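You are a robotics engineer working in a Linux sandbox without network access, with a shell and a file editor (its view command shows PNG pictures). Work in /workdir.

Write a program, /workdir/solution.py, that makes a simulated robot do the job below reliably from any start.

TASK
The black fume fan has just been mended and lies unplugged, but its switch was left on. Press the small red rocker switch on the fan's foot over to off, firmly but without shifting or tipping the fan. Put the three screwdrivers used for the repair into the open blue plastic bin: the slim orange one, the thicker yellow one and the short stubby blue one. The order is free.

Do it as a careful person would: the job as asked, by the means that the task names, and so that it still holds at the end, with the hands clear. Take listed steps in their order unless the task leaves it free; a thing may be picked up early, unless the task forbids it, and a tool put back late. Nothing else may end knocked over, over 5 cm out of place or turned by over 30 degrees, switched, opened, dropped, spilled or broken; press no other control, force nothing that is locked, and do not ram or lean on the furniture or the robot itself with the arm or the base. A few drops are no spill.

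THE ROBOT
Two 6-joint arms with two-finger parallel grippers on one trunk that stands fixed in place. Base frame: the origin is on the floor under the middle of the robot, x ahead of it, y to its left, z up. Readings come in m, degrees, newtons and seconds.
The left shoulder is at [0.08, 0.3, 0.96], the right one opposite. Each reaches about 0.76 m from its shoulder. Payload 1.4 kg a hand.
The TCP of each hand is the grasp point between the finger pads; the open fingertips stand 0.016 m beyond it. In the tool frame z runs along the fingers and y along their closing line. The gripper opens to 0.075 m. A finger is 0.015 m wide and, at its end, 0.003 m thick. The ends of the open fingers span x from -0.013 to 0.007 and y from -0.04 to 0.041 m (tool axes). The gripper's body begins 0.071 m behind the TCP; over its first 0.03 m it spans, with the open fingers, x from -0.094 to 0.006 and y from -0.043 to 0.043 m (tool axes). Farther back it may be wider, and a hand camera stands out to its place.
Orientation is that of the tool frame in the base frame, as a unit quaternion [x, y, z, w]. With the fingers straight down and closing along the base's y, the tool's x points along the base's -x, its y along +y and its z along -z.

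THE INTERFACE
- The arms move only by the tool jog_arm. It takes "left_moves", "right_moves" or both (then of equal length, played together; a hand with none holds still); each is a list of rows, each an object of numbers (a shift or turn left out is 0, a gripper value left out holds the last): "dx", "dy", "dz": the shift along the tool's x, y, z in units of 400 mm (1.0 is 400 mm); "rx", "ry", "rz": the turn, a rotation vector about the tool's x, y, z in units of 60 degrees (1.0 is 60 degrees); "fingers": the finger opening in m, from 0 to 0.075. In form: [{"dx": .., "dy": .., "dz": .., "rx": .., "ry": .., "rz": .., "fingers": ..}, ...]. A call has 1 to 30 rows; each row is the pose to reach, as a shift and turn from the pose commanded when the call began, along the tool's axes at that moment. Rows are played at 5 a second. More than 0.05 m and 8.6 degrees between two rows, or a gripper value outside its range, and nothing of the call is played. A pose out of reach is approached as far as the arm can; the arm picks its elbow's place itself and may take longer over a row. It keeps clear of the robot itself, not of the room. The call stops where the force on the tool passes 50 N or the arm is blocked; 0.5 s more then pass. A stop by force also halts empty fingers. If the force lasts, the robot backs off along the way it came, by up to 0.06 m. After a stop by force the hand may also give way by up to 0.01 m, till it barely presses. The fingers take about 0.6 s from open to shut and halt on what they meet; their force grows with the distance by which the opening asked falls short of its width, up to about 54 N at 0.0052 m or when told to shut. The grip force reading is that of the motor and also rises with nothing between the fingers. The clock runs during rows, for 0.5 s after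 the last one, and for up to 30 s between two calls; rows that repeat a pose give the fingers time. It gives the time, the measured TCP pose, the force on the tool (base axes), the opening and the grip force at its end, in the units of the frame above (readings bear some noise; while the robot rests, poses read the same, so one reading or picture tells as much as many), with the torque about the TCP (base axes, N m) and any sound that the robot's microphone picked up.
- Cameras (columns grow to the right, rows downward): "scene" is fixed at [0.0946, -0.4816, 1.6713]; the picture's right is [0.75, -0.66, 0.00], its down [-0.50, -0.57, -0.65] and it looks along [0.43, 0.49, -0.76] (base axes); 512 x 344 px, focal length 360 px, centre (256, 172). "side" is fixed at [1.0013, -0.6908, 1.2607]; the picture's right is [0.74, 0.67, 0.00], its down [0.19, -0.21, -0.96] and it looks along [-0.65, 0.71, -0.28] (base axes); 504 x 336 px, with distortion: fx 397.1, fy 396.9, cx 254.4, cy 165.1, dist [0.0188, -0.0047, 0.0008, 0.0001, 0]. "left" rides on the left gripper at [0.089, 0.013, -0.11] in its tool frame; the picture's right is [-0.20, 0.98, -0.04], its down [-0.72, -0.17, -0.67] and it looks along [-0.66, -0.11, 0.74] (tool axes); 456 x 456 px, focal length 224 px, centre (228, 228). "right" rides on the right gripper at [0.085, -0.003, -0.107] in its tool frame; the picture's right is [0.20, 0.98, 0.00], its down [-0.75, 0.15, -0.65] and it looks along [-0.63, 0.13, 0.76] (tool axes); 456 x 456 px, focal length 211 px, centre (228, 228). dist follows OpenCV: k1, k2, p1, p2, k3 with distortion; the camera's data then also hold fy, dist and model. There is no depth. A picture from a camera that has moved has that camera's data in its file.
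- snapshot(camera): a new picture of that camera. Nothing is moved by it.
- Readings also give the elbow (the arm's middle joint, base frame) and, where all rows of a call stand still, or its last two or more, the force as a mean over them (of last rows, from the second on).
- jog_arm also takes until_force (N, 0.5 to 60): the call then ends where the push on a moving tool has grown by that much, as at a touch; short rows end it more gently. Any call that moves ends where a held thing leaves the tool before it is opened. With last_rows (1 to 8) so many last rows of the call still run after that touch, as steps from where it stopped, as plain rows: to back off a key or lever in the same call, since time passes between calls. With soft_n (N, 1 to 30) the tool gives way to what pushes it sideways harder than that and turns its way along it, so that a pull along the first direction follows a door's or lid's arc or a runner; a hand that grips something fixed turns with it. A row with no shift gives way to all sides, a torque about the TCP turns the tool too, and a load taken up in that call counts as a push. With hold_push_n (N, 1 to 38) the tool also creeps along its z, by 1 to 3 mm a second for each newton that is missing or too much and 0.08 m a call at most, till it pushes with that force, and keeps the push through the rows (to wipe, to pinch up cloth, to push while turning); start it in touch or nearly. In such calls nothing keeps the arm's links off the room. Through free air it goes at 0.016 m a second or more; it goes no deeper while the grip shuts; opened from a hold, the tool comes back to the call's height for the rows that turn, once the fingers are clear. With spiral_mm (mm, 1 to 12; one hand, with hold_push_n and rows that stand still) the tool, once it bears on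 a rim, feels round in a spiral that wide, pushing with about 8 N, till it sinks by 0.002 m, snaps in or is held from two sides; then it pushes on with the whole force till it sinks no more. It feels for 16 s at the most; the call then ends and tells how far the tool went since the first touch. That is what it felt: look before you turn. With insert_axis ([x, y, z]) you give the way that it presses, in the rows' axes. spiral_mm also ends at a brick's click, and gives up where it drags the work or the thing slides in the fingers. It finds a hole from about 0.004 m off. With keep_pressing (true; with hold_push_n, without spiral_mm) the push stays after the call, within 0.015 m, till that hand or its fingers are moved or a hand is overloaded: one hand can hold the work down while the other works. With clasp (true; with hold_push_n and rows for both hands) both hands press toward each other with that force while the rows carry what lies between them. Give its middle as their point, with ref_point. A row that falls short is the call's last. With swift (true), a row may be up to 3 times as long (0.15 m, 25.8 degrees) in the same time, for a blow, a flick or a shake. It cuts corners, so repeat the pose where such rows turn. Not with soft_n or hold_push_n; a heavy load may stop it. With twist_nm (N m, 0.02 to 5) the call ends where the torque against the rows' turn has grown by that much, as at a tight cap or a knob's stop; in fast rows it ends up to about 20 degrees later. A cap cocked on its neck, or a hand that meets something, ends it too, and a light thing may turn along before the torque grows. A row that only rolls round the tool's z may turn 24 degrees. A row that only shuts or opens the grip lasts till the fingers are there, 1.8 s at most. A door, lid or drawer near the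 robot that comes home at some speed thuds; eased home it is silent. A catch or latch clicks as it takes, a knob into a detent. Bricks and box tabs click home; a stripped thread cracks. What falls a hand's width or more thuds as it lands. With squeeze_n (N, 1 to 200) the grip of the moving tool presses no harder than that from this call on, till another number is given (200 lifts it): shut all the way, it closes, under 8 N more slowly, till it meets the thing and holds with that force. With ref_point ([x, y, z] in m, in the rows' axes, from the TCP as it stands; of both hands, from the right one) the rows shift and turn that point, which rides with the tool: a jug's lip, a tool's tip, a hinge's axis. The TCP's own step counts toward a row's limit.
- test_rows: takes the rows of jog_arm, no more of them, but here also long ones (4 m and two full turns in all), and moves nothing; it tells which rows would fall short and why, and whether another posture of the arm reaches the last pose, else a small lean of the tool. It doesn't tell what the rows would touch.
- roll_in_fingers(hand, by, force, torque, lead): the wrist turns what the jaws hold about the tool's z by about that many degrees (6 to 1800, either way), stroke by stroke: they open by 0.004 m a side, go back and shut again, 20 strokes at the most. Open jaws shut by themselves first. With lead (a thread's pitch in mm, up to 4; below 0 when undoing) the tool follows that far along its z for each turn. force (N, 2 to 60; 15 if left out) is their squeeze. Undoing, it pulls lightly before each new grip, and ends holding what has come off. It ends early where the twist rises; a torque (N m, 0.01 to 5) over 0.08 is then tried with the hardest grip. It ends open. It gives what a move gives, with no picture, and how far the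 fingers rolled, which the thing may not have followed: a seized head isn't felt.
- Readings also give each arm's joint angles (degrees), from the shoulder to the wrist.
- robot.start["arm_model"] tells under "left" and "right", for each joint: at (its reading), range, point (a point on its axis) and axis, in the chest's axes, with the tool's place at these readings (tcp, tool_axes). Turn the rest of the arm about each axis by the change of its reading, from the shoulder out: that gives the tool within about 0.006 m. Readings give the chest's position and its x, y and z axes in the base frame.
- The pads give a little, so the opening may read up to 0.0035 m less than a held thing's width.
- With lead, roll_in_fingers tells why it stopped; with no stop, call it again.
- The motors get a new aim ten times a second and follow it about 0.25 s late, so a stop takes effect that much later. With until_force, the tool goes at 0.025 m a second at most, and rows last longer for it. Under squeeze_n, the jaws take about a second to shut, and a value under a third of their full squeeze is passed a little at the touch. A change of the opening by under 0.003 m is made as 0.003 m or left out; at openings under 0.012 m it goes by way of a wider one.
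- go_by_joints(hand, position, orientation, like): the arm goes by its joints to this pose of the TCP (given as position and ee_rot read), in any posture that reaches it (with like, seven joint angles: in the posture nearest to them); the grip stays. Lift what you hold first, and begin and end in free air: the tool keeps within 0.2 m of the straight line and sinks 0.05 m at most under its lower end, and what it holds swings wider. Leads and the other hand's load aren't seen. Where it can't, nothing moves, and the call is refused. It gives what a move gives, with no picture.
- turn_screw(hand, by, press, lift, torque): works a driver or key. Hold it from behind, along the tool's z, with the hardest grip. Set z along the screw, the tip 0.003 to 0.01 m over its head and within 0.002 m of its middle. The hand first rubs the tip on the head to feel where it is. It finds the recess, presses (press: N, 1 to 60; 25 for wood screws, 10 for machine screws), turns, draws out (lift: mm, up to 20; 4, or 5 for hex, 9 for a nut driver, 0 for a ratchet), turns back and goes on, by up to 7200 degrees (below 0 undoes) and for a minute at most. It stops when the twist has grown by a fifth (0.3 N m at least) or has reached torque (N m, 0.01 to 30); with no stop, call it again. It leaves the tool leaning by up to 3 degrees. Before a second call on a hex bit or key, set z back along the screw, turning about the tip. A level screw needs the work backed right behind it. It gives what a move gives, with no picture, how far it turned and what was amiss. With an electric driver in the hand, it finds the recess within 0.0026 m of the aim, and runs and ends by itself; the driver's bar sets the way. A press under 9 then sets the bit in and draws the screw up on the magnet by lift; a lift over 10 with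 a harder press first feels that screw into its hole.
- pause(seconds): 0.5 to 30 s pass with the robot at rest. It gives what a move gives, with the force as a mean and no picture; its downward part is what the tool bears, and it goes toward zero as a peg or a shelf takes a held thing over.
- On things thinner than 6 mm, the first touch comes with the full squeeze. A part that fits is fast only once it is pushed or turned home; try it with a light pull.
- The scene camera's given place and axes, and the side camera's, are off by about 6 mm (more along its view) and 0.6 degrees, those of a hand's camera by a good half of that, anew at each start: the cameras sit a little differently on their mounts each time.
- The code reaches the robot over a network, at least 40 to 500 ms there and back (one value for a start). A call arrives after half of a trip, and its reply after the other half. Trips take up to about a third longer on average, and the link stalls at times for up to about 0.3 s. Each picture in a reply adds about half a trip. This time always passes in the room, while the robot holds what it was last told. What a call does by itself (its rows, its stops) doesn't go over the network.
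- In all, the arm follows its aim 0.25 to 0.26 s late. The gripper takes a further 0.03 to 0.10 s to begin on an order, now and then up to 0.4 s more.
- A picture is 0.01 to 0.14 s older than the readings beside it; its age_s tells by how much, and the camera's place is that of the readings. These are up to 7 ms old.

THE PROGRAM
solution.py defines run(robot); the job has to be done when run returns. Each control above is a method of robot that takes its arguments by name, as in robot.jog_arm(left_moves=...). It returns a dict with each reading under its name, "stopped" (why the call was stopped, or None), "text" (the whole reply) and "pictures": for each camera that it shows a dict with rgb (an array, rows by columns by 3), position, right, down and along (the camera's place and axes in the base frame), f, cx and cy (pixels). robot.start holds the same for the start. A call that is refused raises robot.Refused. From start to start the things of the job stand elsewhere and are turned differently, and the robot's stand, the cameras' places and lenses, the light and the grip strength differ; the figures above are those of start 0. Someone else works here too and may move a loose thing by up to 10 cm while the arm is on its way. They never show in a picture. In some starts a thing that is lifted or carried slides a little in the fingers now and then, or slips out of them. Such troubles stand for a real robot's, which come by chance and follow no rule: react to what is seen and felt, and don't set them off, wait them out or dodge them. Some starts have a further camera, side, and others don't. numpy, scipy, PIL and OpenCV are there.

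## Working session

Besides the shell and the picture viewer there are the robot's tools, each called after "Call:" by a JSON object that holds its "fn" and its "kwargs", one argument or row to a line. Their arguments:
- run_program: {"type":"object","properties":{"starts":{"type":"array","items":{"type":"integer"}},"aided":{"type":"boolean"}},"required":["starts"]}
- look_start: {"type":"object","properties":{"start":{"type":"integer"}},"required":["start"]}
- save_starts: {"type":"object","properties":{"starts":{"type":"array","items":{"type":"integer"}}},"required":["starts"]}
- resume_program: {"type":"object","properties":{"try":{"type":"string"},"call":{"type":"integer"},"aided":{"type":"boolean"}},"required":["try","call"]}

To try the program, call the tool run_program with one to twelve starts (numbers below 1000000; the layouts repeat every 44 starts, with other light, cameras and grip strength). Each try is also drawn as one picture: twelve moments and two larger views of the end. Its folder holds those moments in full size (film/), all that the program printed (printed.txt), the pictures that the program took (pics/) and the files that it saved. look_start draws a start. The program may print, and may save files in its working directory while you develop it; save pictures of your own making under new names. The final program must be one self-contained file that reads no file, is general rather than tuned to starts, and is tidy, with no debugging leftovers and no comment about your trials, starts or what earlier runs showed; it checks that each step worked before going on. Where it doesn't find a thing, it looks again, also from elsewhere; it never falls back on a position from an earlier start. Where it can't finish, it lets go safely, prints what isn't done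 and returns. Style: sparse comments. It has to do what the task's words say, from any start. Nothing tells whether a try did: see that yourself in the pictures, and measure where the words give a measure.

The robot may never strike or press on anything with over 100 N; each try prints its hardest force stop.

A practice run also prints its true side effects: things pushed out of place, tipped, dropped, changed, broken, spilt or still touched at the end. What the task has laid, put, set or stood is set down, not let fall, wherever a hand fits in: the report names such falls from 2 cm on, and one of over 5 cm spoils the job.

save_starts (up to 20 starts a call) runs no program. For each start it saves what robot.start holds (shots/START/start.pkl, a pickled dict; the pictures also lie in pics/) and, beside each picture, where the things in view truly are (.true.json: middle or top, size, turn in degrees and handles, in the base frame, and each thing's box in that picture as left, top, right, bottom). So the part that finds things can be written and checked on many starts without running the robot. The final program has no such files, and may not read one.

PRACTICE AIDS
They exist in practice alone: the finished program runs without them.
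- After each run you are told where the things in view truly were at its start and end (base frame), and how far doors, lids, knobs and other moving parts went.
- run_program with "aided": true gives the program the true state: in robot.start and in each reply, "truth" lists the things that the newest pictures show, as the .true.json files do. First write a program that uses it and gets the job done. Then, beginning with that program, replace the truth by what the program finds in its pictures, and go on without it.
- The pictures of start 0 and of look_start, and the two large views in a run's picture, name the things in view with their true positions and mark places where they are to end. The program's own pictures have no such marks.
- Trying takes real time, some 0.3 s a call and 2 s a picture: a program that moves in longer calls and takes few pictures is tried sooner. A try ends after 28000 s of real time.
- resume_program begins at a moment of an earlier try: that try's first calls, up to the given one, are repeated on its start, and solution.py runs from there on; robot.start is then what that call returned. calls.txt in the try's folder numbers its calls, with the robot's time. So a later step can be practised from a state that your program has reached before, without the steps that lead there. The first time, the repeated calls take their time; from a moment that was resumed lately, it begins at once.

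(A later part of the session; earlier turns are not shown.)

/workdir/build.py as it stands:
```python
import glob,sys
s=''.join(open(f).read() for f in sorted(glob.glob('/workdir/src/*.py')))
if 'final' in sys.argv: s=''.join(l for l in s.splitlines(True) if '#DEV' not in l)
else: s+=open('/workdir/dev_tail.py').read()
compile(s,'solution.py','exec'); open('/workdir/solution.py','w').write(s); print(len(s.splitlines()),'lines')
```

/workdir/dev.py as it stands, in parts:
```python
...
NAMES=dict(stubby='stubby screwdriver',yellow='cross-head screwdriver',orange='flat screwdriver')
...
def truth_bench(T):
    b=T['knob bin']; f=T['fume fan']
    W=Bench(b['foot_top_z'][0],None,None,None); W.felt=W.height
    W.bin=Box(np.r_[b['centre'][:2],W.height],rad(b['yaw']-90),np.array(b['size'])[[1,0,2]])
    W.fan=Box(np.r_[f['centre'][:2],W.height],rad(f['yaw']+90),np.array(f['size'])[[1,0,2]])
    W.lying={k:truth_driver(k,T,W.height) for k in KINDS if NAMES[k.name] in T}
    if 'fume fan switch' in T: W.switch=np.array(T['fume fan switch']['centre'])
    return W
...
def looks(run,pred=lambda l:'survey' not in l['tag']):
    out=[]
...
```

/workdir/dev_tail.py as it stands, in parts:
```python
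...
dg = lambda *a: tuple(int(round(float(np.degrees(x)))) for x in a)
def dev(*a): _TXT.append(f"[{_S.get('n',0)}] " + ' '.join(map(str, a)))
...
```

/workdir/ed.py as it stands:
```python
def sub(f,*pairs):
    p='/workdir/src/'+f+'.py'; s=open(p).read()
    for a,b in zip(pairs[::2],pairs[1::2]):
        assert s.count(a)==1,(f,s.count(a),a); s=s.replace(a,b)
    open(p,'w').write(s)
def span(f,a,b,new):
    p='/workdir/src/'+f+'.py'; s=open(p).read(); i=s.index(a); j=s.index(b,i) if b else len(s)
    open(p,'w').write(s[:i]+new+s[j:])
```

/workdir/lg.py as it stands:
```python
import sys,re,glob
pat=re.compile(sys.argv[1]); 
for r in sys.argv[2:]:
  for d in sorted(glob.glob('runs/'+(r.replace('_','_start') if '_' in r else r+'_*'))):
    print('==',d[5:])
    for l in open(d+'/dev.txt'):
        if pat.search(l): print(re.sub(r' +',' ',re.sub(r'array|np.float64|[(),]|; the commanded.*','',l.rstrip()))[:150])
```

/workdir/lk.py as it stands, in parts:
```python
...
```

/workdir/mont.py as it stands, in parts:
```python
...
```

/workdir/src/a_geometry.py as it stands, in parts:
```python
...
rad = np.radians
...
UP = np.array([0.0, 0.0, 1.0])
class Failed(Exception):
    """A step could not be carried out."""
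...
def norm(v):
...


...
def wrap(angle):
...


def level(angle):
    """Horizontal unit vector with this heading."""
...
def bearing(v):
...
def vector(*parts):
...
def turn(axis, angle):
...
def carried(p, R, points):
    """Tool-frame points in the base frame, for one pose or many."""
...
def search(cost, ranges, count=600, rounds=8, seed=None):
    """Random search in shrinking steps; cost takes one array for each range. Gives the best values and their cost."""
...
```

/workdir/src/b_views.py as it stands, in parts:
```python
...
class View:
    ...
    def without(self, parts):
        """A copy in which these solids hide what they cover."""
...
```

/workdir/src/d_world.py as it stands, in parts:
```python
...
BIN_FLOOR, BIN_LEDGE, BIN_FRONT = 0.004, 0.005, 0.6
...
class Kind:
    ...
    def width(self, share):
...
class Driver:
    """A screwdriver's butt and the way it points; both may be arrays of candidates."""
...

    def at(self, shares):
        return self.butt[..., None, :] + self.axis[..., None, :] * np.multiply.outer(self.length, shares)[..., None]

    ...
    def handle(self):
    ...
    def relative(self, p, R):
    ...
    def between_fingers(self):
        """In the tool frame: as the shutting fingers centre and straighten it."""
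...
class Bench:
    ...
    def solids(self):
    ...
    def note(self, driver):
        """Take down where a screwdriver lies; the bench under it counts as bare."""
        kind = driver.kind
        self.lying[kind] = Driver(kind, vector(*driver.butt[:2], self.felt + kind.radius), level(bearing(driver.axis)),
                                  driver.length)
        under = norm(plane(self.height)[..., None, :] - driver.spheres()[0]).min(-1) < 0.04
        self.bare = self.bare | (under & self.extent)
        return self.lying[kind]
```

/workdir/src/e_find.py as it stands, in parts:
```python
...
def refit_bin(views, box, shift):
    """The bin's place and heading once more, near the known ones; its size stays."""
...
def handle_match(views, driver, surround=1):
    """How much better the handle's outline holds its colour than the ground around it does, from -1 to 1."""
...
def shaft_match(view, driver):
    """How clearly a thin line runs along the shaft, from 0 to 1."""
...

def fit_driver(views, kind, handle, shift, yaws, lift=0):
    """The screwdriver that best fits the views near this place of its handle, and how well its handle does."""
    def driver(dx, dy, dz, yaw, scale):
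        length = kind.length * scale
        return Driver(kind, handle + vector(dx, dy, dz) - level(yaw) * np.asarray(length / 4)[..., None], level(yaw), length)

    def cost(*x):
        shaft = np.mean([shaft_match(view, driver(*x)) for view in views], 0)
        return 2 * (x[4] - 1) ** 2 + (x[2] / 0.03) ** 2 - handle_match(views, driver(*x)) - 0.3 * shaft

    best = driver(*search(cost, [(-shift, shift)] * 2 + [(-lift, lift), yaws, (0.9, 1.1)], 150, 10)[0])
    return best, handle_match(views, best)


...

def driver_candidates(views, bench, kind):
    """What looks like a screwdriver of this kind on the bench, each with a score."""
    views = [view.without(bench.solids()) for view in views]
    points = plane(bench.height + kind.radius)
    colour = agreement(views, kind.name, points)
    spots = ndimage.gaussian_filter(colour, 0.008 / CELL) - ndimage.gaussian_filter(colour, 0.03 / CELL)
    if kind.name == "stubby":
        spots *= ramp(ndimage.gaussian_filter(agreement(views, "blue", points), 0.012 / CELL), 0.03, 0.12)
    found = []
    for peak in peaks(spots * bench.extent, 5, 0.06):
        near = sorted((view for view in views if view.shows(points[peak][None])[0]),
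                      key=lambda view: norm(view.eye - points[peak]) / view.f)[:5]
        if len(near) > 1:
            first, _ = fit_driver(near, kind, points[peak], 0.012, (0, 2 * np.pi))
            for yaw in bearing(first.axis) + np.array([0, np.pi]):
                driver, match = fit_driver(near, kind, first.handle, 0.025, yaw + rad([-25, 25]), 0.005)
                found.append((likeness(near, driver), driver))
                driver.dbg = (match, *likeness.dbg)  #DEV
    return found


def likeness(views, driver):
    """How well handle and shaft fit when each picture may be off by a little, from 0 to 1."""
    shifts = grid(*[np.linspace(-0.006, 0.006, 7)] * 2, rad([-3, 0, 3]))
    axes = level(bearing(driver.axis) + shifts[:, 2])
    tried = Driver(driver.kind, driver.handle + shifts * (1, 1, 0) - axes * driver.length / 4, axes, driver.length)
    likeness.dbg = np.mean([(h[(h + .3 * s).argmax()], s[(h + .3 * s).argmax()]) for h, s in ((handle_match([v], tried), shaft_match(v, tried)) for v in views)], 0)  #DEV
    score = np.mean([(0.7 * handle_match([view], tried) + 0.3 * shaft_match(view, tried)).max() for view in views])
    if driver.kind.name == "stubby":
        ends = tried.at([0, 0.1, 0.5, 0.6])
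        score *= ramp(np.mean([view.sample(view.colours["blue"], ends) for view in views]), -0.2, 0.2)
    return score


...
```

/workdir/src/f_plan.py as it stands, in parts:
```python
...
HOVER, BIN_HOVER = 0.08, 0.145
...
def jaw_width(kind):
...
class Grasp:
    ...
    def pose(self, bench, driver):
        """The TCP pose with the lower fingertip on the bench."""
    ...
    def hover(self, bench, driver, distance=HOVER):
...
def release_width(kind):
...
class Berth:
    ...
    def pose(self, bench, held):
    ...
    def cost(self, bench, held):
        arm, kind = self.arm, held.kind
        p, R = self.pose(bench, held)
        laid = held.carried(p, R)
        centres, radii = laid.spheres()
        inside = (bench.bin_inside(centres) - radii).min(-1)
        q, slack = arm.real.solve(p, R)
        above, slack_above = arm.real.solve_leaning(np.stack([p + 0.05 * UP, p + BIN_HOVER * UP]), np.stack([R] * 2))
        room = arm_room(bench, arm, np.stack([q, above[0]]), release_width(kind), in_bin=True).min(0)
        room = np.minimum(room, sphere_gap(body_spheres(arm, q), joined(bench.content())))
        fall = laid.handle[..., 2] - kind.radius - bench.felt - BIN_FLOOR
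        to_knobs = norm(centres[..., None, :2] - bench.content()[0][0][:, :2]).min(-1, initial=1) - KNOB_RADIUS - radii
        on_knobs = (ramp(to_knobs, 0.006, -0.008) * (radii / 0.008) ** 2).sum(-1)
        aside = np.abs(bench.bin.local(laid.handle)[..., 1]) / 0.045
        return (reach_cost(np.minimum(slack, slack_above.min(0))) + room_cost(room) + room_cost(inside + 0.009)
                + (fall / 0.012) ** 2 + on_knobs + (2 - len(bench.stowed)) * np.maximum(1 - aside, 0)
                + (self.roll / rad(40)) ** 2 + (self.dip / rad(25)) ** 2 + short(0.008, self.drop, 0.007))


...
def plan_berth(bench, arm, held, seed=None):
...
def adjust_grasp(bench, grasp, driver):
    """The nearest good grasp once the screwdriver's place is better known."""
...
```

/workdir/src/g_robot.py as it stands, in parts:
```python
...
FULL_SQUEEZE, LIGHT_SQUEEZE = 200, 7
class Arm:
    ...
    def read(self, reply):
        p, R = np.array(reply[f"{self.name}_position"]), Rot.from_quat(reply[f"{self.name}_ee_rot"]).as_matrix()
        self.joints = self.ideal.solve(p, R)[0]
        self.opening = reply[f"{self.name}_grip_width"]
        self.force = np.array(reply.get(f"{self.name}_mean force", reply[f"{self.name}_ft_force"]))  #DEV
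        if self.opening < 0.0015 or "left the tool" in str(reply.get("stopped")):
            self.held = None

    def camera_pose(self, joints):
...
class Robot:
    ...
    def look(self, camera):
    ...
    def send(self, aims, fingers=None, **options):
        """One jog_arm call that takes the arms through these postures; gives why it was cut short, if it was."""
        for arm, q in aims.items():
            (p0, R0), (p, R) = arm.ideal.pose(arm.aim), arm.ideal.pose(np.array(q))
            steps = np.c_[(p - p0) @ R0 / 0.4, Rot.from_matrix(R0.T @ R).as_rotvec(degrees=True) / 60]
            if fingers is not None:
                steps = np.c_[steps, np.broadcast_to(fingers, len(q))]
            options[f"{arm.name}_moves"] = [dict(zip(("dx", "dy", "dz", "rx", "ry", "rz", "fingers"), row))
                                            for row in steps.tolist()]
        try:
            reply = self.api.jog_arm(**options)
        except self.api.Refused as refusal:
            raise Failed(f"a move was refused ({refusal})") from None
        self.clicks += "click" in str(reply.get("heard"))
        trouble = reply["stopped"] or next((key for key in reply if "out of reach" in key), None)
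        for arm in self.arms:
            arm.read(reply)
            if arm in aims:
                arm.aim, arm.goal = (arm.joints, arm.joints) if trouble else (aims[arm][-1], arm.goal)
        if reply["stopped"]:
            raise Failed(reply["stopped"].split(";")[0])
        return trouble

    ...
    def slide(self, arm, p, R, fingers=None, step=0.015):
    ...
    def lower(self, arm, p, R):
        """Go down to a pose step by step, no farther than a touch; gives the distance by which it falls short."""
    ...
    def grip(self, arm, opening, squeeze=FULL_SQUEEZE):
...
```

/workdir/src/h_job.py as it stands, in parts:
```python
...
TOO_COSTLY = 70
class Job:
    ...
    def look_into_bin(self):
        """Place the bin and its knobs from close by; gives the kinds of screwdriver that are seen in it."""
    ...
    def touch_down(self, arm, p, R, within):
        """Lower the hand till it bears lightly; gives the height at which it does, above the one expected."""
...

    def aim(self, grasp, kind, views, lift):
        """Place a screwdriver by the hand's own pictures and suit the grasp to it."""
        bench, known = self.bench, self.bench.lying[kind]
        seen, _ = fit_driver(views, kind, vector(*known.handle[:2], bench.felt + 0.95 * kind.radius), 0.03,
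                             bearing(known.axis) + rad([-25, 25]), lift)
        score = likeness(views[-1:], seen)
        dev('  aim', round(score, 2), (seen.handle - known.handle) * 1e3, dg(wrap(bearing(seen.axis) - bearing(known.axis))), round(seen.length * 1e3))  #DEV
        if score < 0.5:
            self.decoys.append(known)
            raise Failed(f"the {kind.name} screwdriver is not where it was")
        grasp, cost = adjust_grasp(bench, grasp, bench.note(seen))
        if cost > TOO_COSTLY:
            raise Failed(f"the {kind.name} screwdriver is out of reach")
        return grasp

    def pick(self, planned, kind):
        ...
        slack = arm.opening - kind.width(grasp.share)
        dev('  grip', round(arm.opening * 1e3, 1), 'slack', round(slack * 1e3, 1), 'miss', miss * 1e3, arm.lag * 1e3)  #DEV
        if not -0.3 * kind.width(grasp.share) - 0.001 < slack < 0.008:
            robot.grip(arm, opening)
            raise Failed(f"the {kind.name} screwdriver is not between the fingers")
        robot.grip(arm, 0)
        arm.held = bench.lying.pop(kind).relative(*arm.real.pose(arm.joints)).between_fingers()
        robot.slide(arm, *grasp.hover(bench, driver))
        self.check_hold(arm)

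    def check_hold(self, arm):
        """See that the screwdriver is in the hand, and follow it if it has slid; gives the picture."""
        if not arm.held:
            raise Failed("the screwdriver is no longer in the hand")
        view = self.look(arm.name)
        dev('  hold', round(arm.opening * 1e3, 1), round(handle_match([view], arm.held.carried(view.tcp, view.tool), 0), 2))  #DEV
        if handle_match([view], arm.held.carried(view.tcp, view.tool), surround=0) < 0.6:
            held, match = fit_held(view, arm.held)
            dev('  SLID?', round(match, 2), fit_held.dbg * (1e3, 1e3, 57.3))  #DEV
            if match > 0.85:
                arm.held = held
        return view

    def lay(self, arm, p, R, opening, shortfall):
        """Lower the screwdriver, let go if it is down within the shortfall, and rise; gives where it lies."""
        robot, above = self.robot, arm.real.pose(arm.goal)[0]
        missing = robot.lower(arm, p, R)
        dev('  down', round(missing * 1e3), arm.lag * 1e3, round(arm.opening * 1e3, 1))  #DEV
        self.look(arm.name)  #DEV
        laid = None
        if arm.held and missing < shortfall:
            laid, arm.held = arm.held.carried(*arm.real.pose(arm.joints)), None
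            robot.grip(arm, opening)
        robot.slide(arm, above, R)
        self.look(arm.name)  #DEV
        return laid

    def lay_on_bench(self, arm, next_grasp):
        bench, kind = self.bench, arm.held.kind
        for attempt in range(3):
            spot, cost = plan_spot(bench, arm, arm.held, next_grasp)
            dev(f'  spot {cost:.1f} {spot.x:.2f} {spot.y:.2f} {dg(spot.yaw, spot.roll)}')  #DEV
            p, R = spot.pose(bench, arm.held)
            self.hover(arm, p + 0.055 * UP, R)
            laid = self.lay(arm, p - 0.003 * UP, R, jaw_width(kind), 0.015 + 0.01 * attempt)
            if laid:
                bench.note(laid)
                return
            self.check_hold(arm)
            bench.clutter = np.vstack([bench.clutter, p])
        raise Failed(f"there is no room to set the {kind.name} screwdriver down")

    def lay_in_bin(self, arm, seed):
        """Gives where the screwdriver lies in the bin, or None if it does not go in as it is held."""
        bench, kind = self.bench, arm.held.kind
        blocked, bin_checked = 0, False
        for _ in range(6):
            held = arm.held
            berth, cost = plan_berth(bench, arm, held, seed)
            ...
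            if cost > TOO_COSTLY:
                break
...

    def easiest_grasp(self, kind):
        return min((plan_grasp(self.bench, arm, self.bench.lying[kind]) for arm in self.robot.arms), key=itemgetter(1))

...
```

View /workdir/v/a.png

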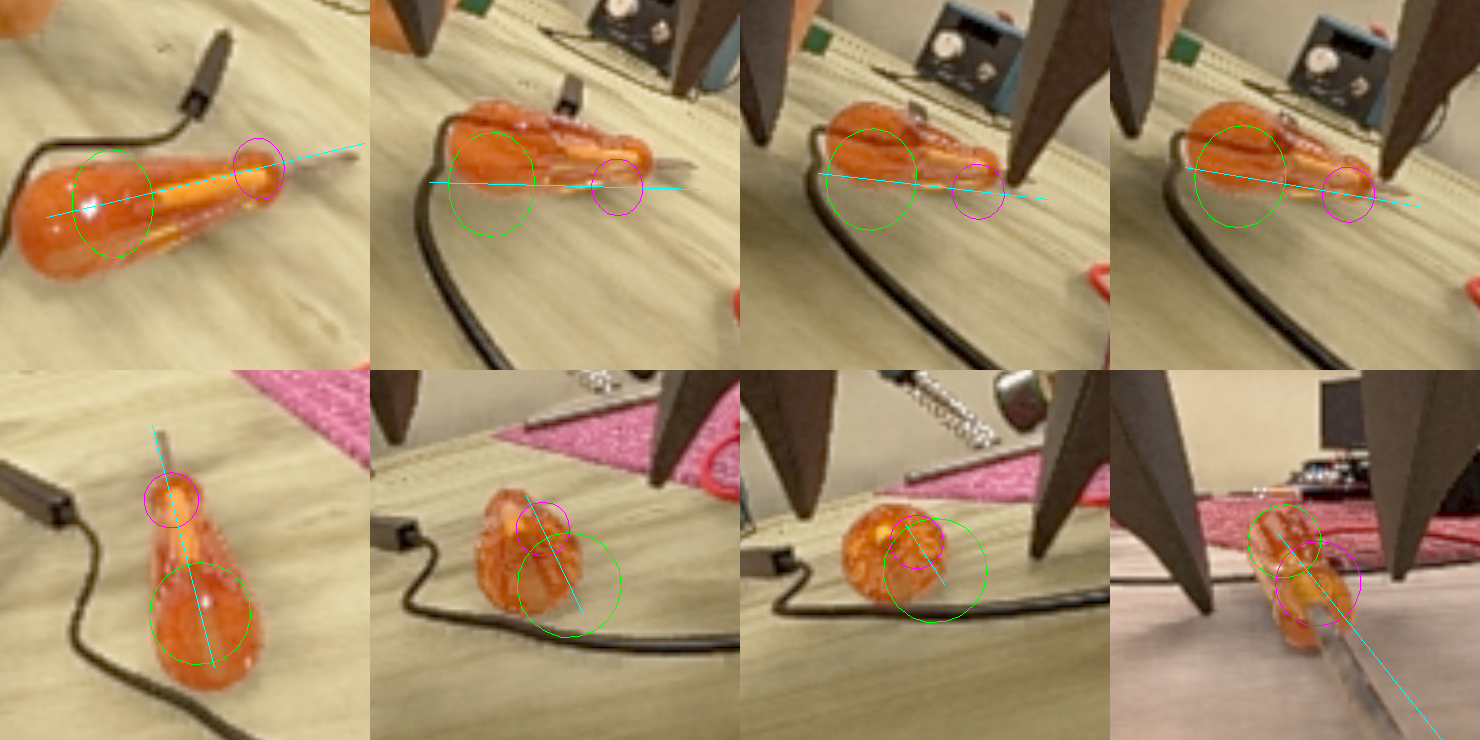

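```bash
cd /workdir && export OMP_NUM_THREADS=1; cat > t26.py <<'E'
from dev import *
import re
for d in sorted(sum((glob.glob(f"runs/{a.replace('_','_start')}"+('' if '_' in a else '_*')) for a in sys.argv[1:]),[])):
  A=looks(d); txt=open(d+'/dev.txt').read()
  for i,l in enumerate(A):
    v=l['view']
    if l['tag'].endswith('lay_in_bin/lay') and v.arm.held:
        B=l['bench']; h=v.arm.held.carried(v.tcp,v.tool); n=NAMES[h.kind.name]; t=l['T'].get(n)
        after=next((m['T'][n] for m in A[i+1:i+4] if n in m['T']),None); z0=next(m['T']['knob bin']['foot_top_z'][0] for m in A if 'knob bin' in m['T'])
        b=[x for k,x in re.findall(r'\[(\d+)\] +berth (.*)',txt) if int(k)<l['n']][-1]
        print(d[5:],l['n'],h.kind.name,b,'est butt/mid/tip',((h.at([0,.5,1])[:,2]-B.felt)*1e3).round(),'true mid',t and round((t['centre'][2]-z0)*1e3),'->',after and round((after['centre'][2]-z0)*1e3))
E
python t26.py 021 020_9 | sed 's/_start/_/'; python lk.py 021_10:199-222
```

```text
020_9 107 stubby 8.3 -0.6 -0.4 (10, 6, -17) -2 est butt/mid/tip [28. 23. 18.] true mid 23 -> 19
020_9 167 yellow 13.0 0.5 -0.5 (177, -21, 24) 3 est butt/mid/tip [14. 42. 70.] true mid 45 -> 23
020_9 207 orange 13.7 0.3 -0.8 (187, 1, 23) -1 est butt/mid/tip [50. 49. 49.] true mid 61 -> 24
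021_10 91 stubby 13.1 -1.0 0.6 (-15, 11, 16) -0 est butt/mid/tip [39. 30. 21.] true mid 34 -> 19
021_10 170 yellow 24.0 -0.7 0.5 (-18, 23, 14) -11 est butt/mid/tip [73. 44. 14.] true mid 41 -> 19
021_10 211 orange 30.1 0.9 0.9 (196, -22, -40) -2 est butt/mid/tip [32. 63. 93.] true mid 65 -> 27
021_11 96 stubby 4.3 -0.7 0.3 (3, 25, 9) -3 est butt/mid/tip [47. 29. 12.] true mid 30 -> 17
021_11 162 yellow 9.4 -0.3 -0.5 (3, -12, -10) -20 est butt/mid/tip [23. 39. 55.] true mid 37 -> 26
021_2 68 stubby 3.8 -0.7 -0.4 (5, 0, -13) -18 est butt/mid/tip [22. 23. 23.] true mid 20 -> 18
021_2 116 yellow 16.8 -0.5 -0.3 (0, 15, -14) 5 est butt/mid/tip [68. 47. 27.] true mid 47 -> 26
021_2 155 orange 9.6 0.8 -0.3 (176, -17, 13) -17 est butt/mid/tip [30. 52. 74.] true mid 52 -> 17
021_21 121 stubby 3.3 -0.7 0.5 (-4, 1, 17) -15 est butt/mid/tip [23. 22. 22.] true mid 21 -> 19
021_21 191 yellow 12.2 0.0 0.6 (6, 12, 19) -12 est butt/mid/tip [56. 38. 21.] true mid 36 -> 21
021_21 241 orange 9.6 0.5 0.5 (187, -16, -20) 2 est butt/mid/tip [28. 51. 75.] true mid 50 -> 28
021_27 91 stubby 5.8 0.9 -0.1 (183, 4, 3) -14 est butt/mid/tip [38. 34. 31.] true mid 33 -> 21
021_27 167 yellow 8.4 0.0 -0.4 (6, -10, -16) -0 est butt/mid/tip [25. 42. 58.] true mid 42 -> 29
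021_27 206 orange 6.5 -0.2 0.2 (-1, -16, 3) 3 est butt/mid/tip [21. 46. 70.] true mid 43 -> 18
021_3 78 stubby 3.1 -0.7 -0.4 (1, 7, -15) -14 est butt/mid/tip [24. 19. 13.] true mid 18 -> 18
021_3 117 yellow 7.7 0.4 -0.8 (186, 4, 16) -13 est butt/mid/tip [36. 29. 23.] true mid 28 -> 17
021_3 195 orange 6.8 -0.1 0.2 (182, 5, -7) -12 est butt/mid/tip [30. 24. 17.] true mid 21 -> 10
021_4 121 stubby 2.4 -0.7 0.4 (-4, 3, 13) -15 est butt/mid/tip [24. 22. 21.] true mid 22 -> 19
021_4 161 yellow 7.8 -0.4 -0.4 (3, 10, -12) 6 est butt/mid/tip [43. 29. 15.] true mid 26 -> 18
021_4 198 orange 4.9 0.5 -0.3 (179, -12, 10) -20 est butt/mid/tip [22. 38. 54.] true mid 37 -> 22
021_5 89 stubby 4.9 -0.7 -0.3 (-2, 10, -9) -13 est butt/mid/tip [35. 28. 21.] true mid 29 -> 20
021_5 174 yellow 14.1 0.4 -0.3 (179, -8, 12) 6 est butt/mid/tip [30. 41. 51.] true mid 42 -> 25
021_5 214 orange 14.4 0.3 0.3 (181, 21, -16) -14 est butt/mid/tip [61. 34.  7.] true mid 40 -> 28
```

View /workdir/v/a.png

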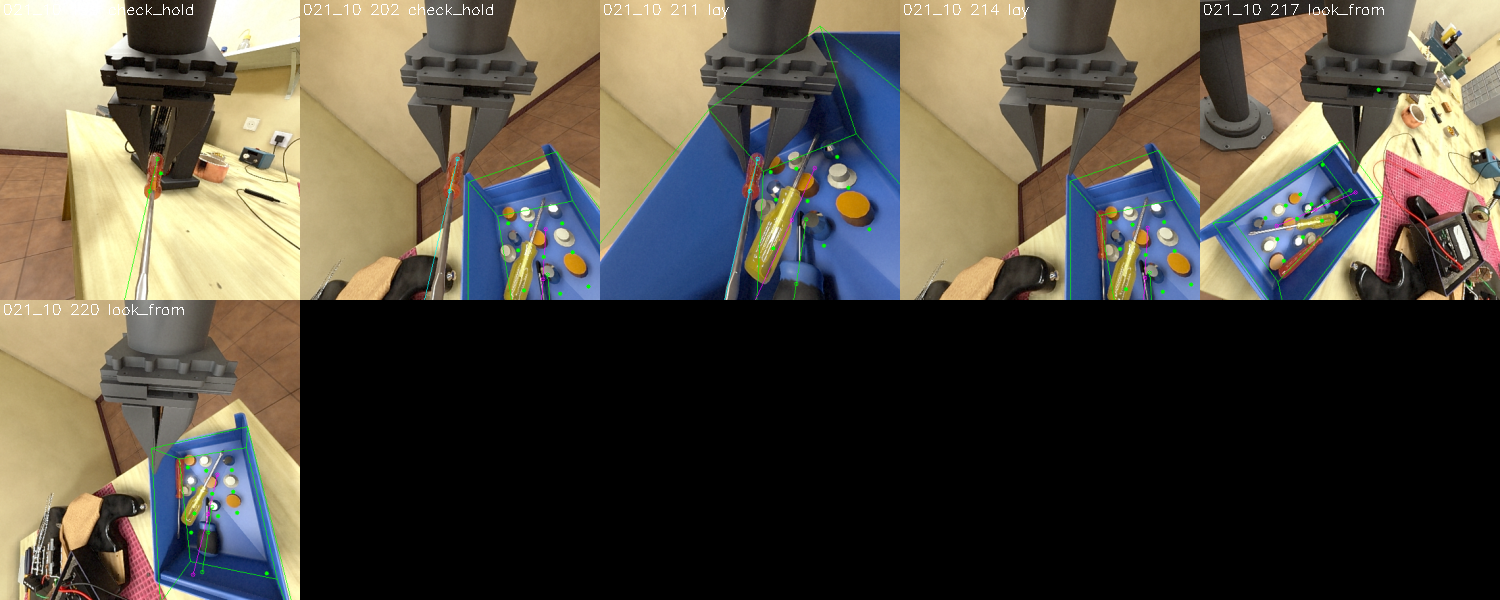

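```bash
cd /workdir && python - <<'E'
from ed import sub, span
span('e_find','def fit_driver(','def driver_candidates(','''def fit_driver(views, guess, shift, swing, lift=0, trusted=False):
    """The screwdriver near a guess that best fits the views; a trusted guess is changed as little as may be."""
    kind = guess.kind

    def driver(dx, dy, dz, swung, length):
        return Driver.lying(kind, guess.handle + vector(dx, dy, dz), bearing(guess.axis) + swung, length)

    def cost(dx, dy, dz, swung, length):
        tried = driver(dx, dy, dz, swung, length)
        oddness = (dx ** 2 + dy ** 2) / 0.04 ** 2 + (dz / 0.05) ** 2 if trusted else (dz / 0.03) ** 2
        shaft = np.mean([shaft_match(view, tried) for view in views], 0)
        return oddness + 2 * (length / kind.length - 1) ** 2 - handle_match(views, tried) - 0.3 * shaft

    lengths = (guess.length, guess.length) if trusted else (0.9 * kind.length, 1.1 * kind.length)
    return driver(*search(cost, [(-shift, shift)] * 2 + [(-lift, lift), (-swing, swing), lengths], 150, 10)[0])


''')
sub('e_find','''            first, _ = fit_driver(near, kind, points[peak], 0.012, (0, 2 * np.pi))
            for yaw in bearing(first.axis) + np.array([0, np.pi]):
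                driver, match = fit_driver(near, kind, first.handle, 0.025, yaw + rad([-25, 25]), 0.005)
                found.append((likeness(near, driver), driver))
                driver.dbg = (match, *likeness.dbg)  #DEV
''','''            first = fit_driver(near, Driver.lying(kind, points[peak], 0, kind.length), 0.012, np.pi)
            for yaw in bearing(first.axis) + np.array([0, np.pi]):
                driver = fit_driver(near, Driver.lying(kind, first.handle, yaw, kind.length), 0.025, rad(25), 0.005)
                found.append((likeness(near, driver), driver))
''','''    axes = level(bearing(driver.axis) + shifts[:, 2])
    tried = Driver(driver.kind, driver.handle + shifts * (1, 1, 0) - axes * driver.length / 4, axes, driver.length)
''','''    tried = Driver.lying(driver.kind, driver.handle + shifts * (1, 1, 0), bearing(driver.axis) + shifts[:, 2], driver.length)
''')
span('e_find','    likeness.dbg =','    score = np.mean([(0.7','')
sub('d_world','''    def at(self, shares):''','''    @classmethod
    def lying(cls, kind, handle, yaw, length):
        return cls(kind, handle - level(yaw) * np.asarray(length / 4)[..., None], level(yaw), length)

    def at(self, shares):''','''        self.lying[kind] = Driver(kind, vector(*driver.butt[:2], self.felt + kind.radius), level(bearing(driver.axis)),
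                                  driver.length)
''','''        handle = vector(*driver.handle[:2], self.felt + 0.96 * kind.radius)
        self.lying[kind] = Driver.lying(kind, handle, bearing(driver.axis), driver.length)
''')
span('h_job','    def aim(self','    def lay(self','''    def aim(self, grasp, kind, close):
        """Place a screwdriver by the hand's own picture and suit the grasp to it."""
        bench, known = self.bench, self.bench.note(self.bench.lying[kind])
        views = [self.look(grasp.arm.name).without(bench.solids())]
        seen = fit_driver(views, known, 0.015, rad(8), 0.01, trusted=True) if close else fit_driver(views, known, 0.03, rad(25))
        score = likeness(views, seen)
        dev('  aim', round(score, 2), (seen.handle - known.handle) * 1e3, dg(wrap(bearing(seen.axis) - bearing(known.axis))), round(seen.length * 1e3))  #DEV
        if score < (0.35 if close else 0.5):
            self.decoys.append(known)
            raise Failed(f"the {kind.name} screwdriver is not where it was")
        grasp, cost = adjust_grasp(bench, grasp, bench.note(seen))
        if cost > TOO_COSTLY:
            raise Failed(f"the {kind.name} screwdriver is out of reach")
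        return grasp

    def straddle(self, grasp, kind, opening):
        """Set the open fingers down on the bench on both sides of a handle."""
        robot, bench, arm = self.robot, self.bench, grasp.arm
        for _ in range(3):
            p, R = grasp.pose(bench, bench.lying[kind])
            stilt = (opening / 2 - kind.radius) * abs(R[2, 1])  # a leaning hand stands higher while it is open
            robot.slide(arm, p + 0.02 * UP, R, opening)
            felt = bench.felt + self.touch_down(arm, p + stilt * UP, R, 0.002)
            dev('  rise', round((felt - bench.felt) * 1e3, 1), round((felt - bench.height) * 1e3, 1))  #DEV
            if felt > bench.height + 0.016:
                raise Failed("something is in the way of the fingers")
            bench.felt = felt
            stood, grasp = grasp, self.aim(grasp, kind, close=True)
            miss = arm.real.pose(arm.joints)[0] - stood.pose(bench, bench.lying[kind])[0]
            dev('  miss', miss @ turn(2, bearing(bench.lying[kind].axis)) * 1e3)  #DEV
            if norm(miss[:2]) < 0.006:
                break
        robot.slide(arm, vector(*p[:2], arm.real.pose(arm.joints)[0][2] - stilt - 0.005), R)

    def pick(self, planned, kind):
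        robot, bench, arm = self.robot, self.bench, planned.arm
        self.hover(arm, *planned.hover(bench, bench.lying[kind]), jaw_width(kind))
        grasp = self.aim(planned, kind, close=False)
        robot.slide(arm, *grasp.hover(bench, bench.lying[kind], 0.045))
        p, R = grasp.pose(bench, bench.lying[kind])
        if robot.lower(arm, p + 0.025 * UP, R) > 0.011:
            raise Failed("something is in the way of the hand")
        grasp = self.aim(grasp, kind, close=True)
        opening = min(2 * kind.radius + 0.016 + 0.02 * abs(np.sin(grasp.twist)), jaw_width(kind))
        self.straddle(grasp, kind, opening)
        robot.grip(arm, 0, LIGHT_SQUEEZE)
        dev('  grip', round(arm.opening * 1e3, 1), 'of', round(kind.width(grasp.share) * 1e3, 1), arm.lag * 1e3)  #DEV
        if not 0.65 * kind.width(grasp.share) < arm.opening < kind.width(grasp.share) + 0.008:
            robot.grip(arm, opening)
            raise Failed(f"the {kind.name} screwdriver is not between the fingers")
        robot.grip(arm, 0)
        driver = bench.lying.pop(kind)
        arm.held = driver.relative(*arm.real.pose(arm.joints)).between_fingers()
        robot.slide(arm, *grasp.hover(bench, driver))
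        if not arm.held:
            raise Failed(f"the {kind.name} screwdriver did not come up with the hand")

''')
span('h_job',"        blocked, bin_checked = 0, False",'    def easiest_grasp','''        blocked = 0
        for attempt in range(4):
            berth, cost = plan_berth(bench, arm, held, seed)
            dev(f'  berth {cost:.1f} {berth.along:.1f} {berth.across:.1f} {dg(berth.yaw, berth.dip, berth.roll)} {berth.drop*1e3:.0f}')  #DEV
            if cost > TOO_COSTLY:
                break
            p, R = berth.pose(bench, held)
            self.hover(arm, p + BIN_HOVER * UP, R)
            view = self.look(arm.name)
            dev('  bin', round(refit_bin([view], bench.bin, 0.005)[1], 2), 'hold', round(arm.opening * 1e3, 1), round(handle_match([view], held.carried(view.tcp, view.tool), 0), 2))  #DEV
            if attempt or (sits_as_gripped(view, held) and refit_bin([view], bench.bin, 0.005)[1] > 0.92):
                laid = self.lay(arm, p, R, release_width(held.kind), 0.016 + 0.006 * blocked)
                if laid:
                    return laid
                blocked += 1
                bench.wall = min(bench.wall + 0.003, 0.009)
            self.look_into_bin()
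            if not (sits_as_gripped(view, held) or sits_as_gripped(self.look(arm.name), held)):
                dev('  SLID')  #DEV
                break
        return None

''')
sub('h_job','''if it does not go in as it is held."""
        bench, kind = self.bench, arm.held.kind''','''if it does not go in as it is held."""
        bench, held = self.bench, arm.held''',
"            self.check_hold(arm)\n            bench.clutter","            bench.clutter",
"        if arm.held and missing < shortfall:","        if missing < shortfall:",
"""        if not arm.held:
            raise Failed(f"the {kind.name} screwdriver did not come up with the hand")
""","")
sub('e_find','def driver_candidates(','''def sits_as_gripped(view, held):
    """Whether the hand's own picture still shows the handle where the fingers took it."""
    return handle_match([view], held.carried(view.tcp, view.tool), surround=0) > 0.55


def driver_candidates(''')
sub('g_robot','''        if self.opening < 0.0015 or "left the tool" in str(reply.get("stopped")):
            self.held = None
''','','''        if reply["stopped"]:
            raise Failed(reply["stopped"].split(";")[0])
''','''        for arm in self.arms:
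            if arm.held and (arm.opening < 0.0015 or "left the tool" in str(reply["stopped"])):
                lost, arm.held = arm.held, None
                raise Failed(f"the {lost.kind.name} screwdriver slipped out of the fingers")
        if reply["stopped"]:
            raise Failed(reply["stopped"].split(";")[0])
''')
sub('f_plan',"fall = laid.handle[..., 2] - kind.radius - bench.felt - BIN_FLOOR","fall = laid.at([0.25, 0.5])[..., 2].max(-1) - kind.radius - bench.felt - BIN_FLOOR")
E
python build.py; python lg.py '  bin 0|^.[0-9]*. bin [01]' 021 | tr '\n' ' '
```

```text
1759 lines
== 021_start10 [72] bin 0.5 [82] bin 0.5 [149] bin 0.5 [161] bin 0.5 == 021_start11 [78] bin 0.88 [87] bin 0.92 [153] bin 0.97 == 021_start2 [59] bin 0.99 [98] bin 0.89 [107] bin 0.83 == 021_start21 [103] bin 0.84 [112] bin 0.82 [182] bin 0.93 [232] bin 0.99 == 021_start27 [74] bin 0.5 [82] bin 0.5 [148] bin 0.88 [158] bin 0.88 [197] bin 0.98 == 021_start3 [60] bin 0.89 [69] bin 0.87 [108] bin 0.97 [186] bin 0.95 == 021_start4 [102] bin 0.86 [112] bin 0.87 [152] bin 0.93 [189] bin 0.97 == 021_start5 [80] bin 0.99 [165] bin 0.95 [203] bin 0.93 [205] bin 0.95 
```

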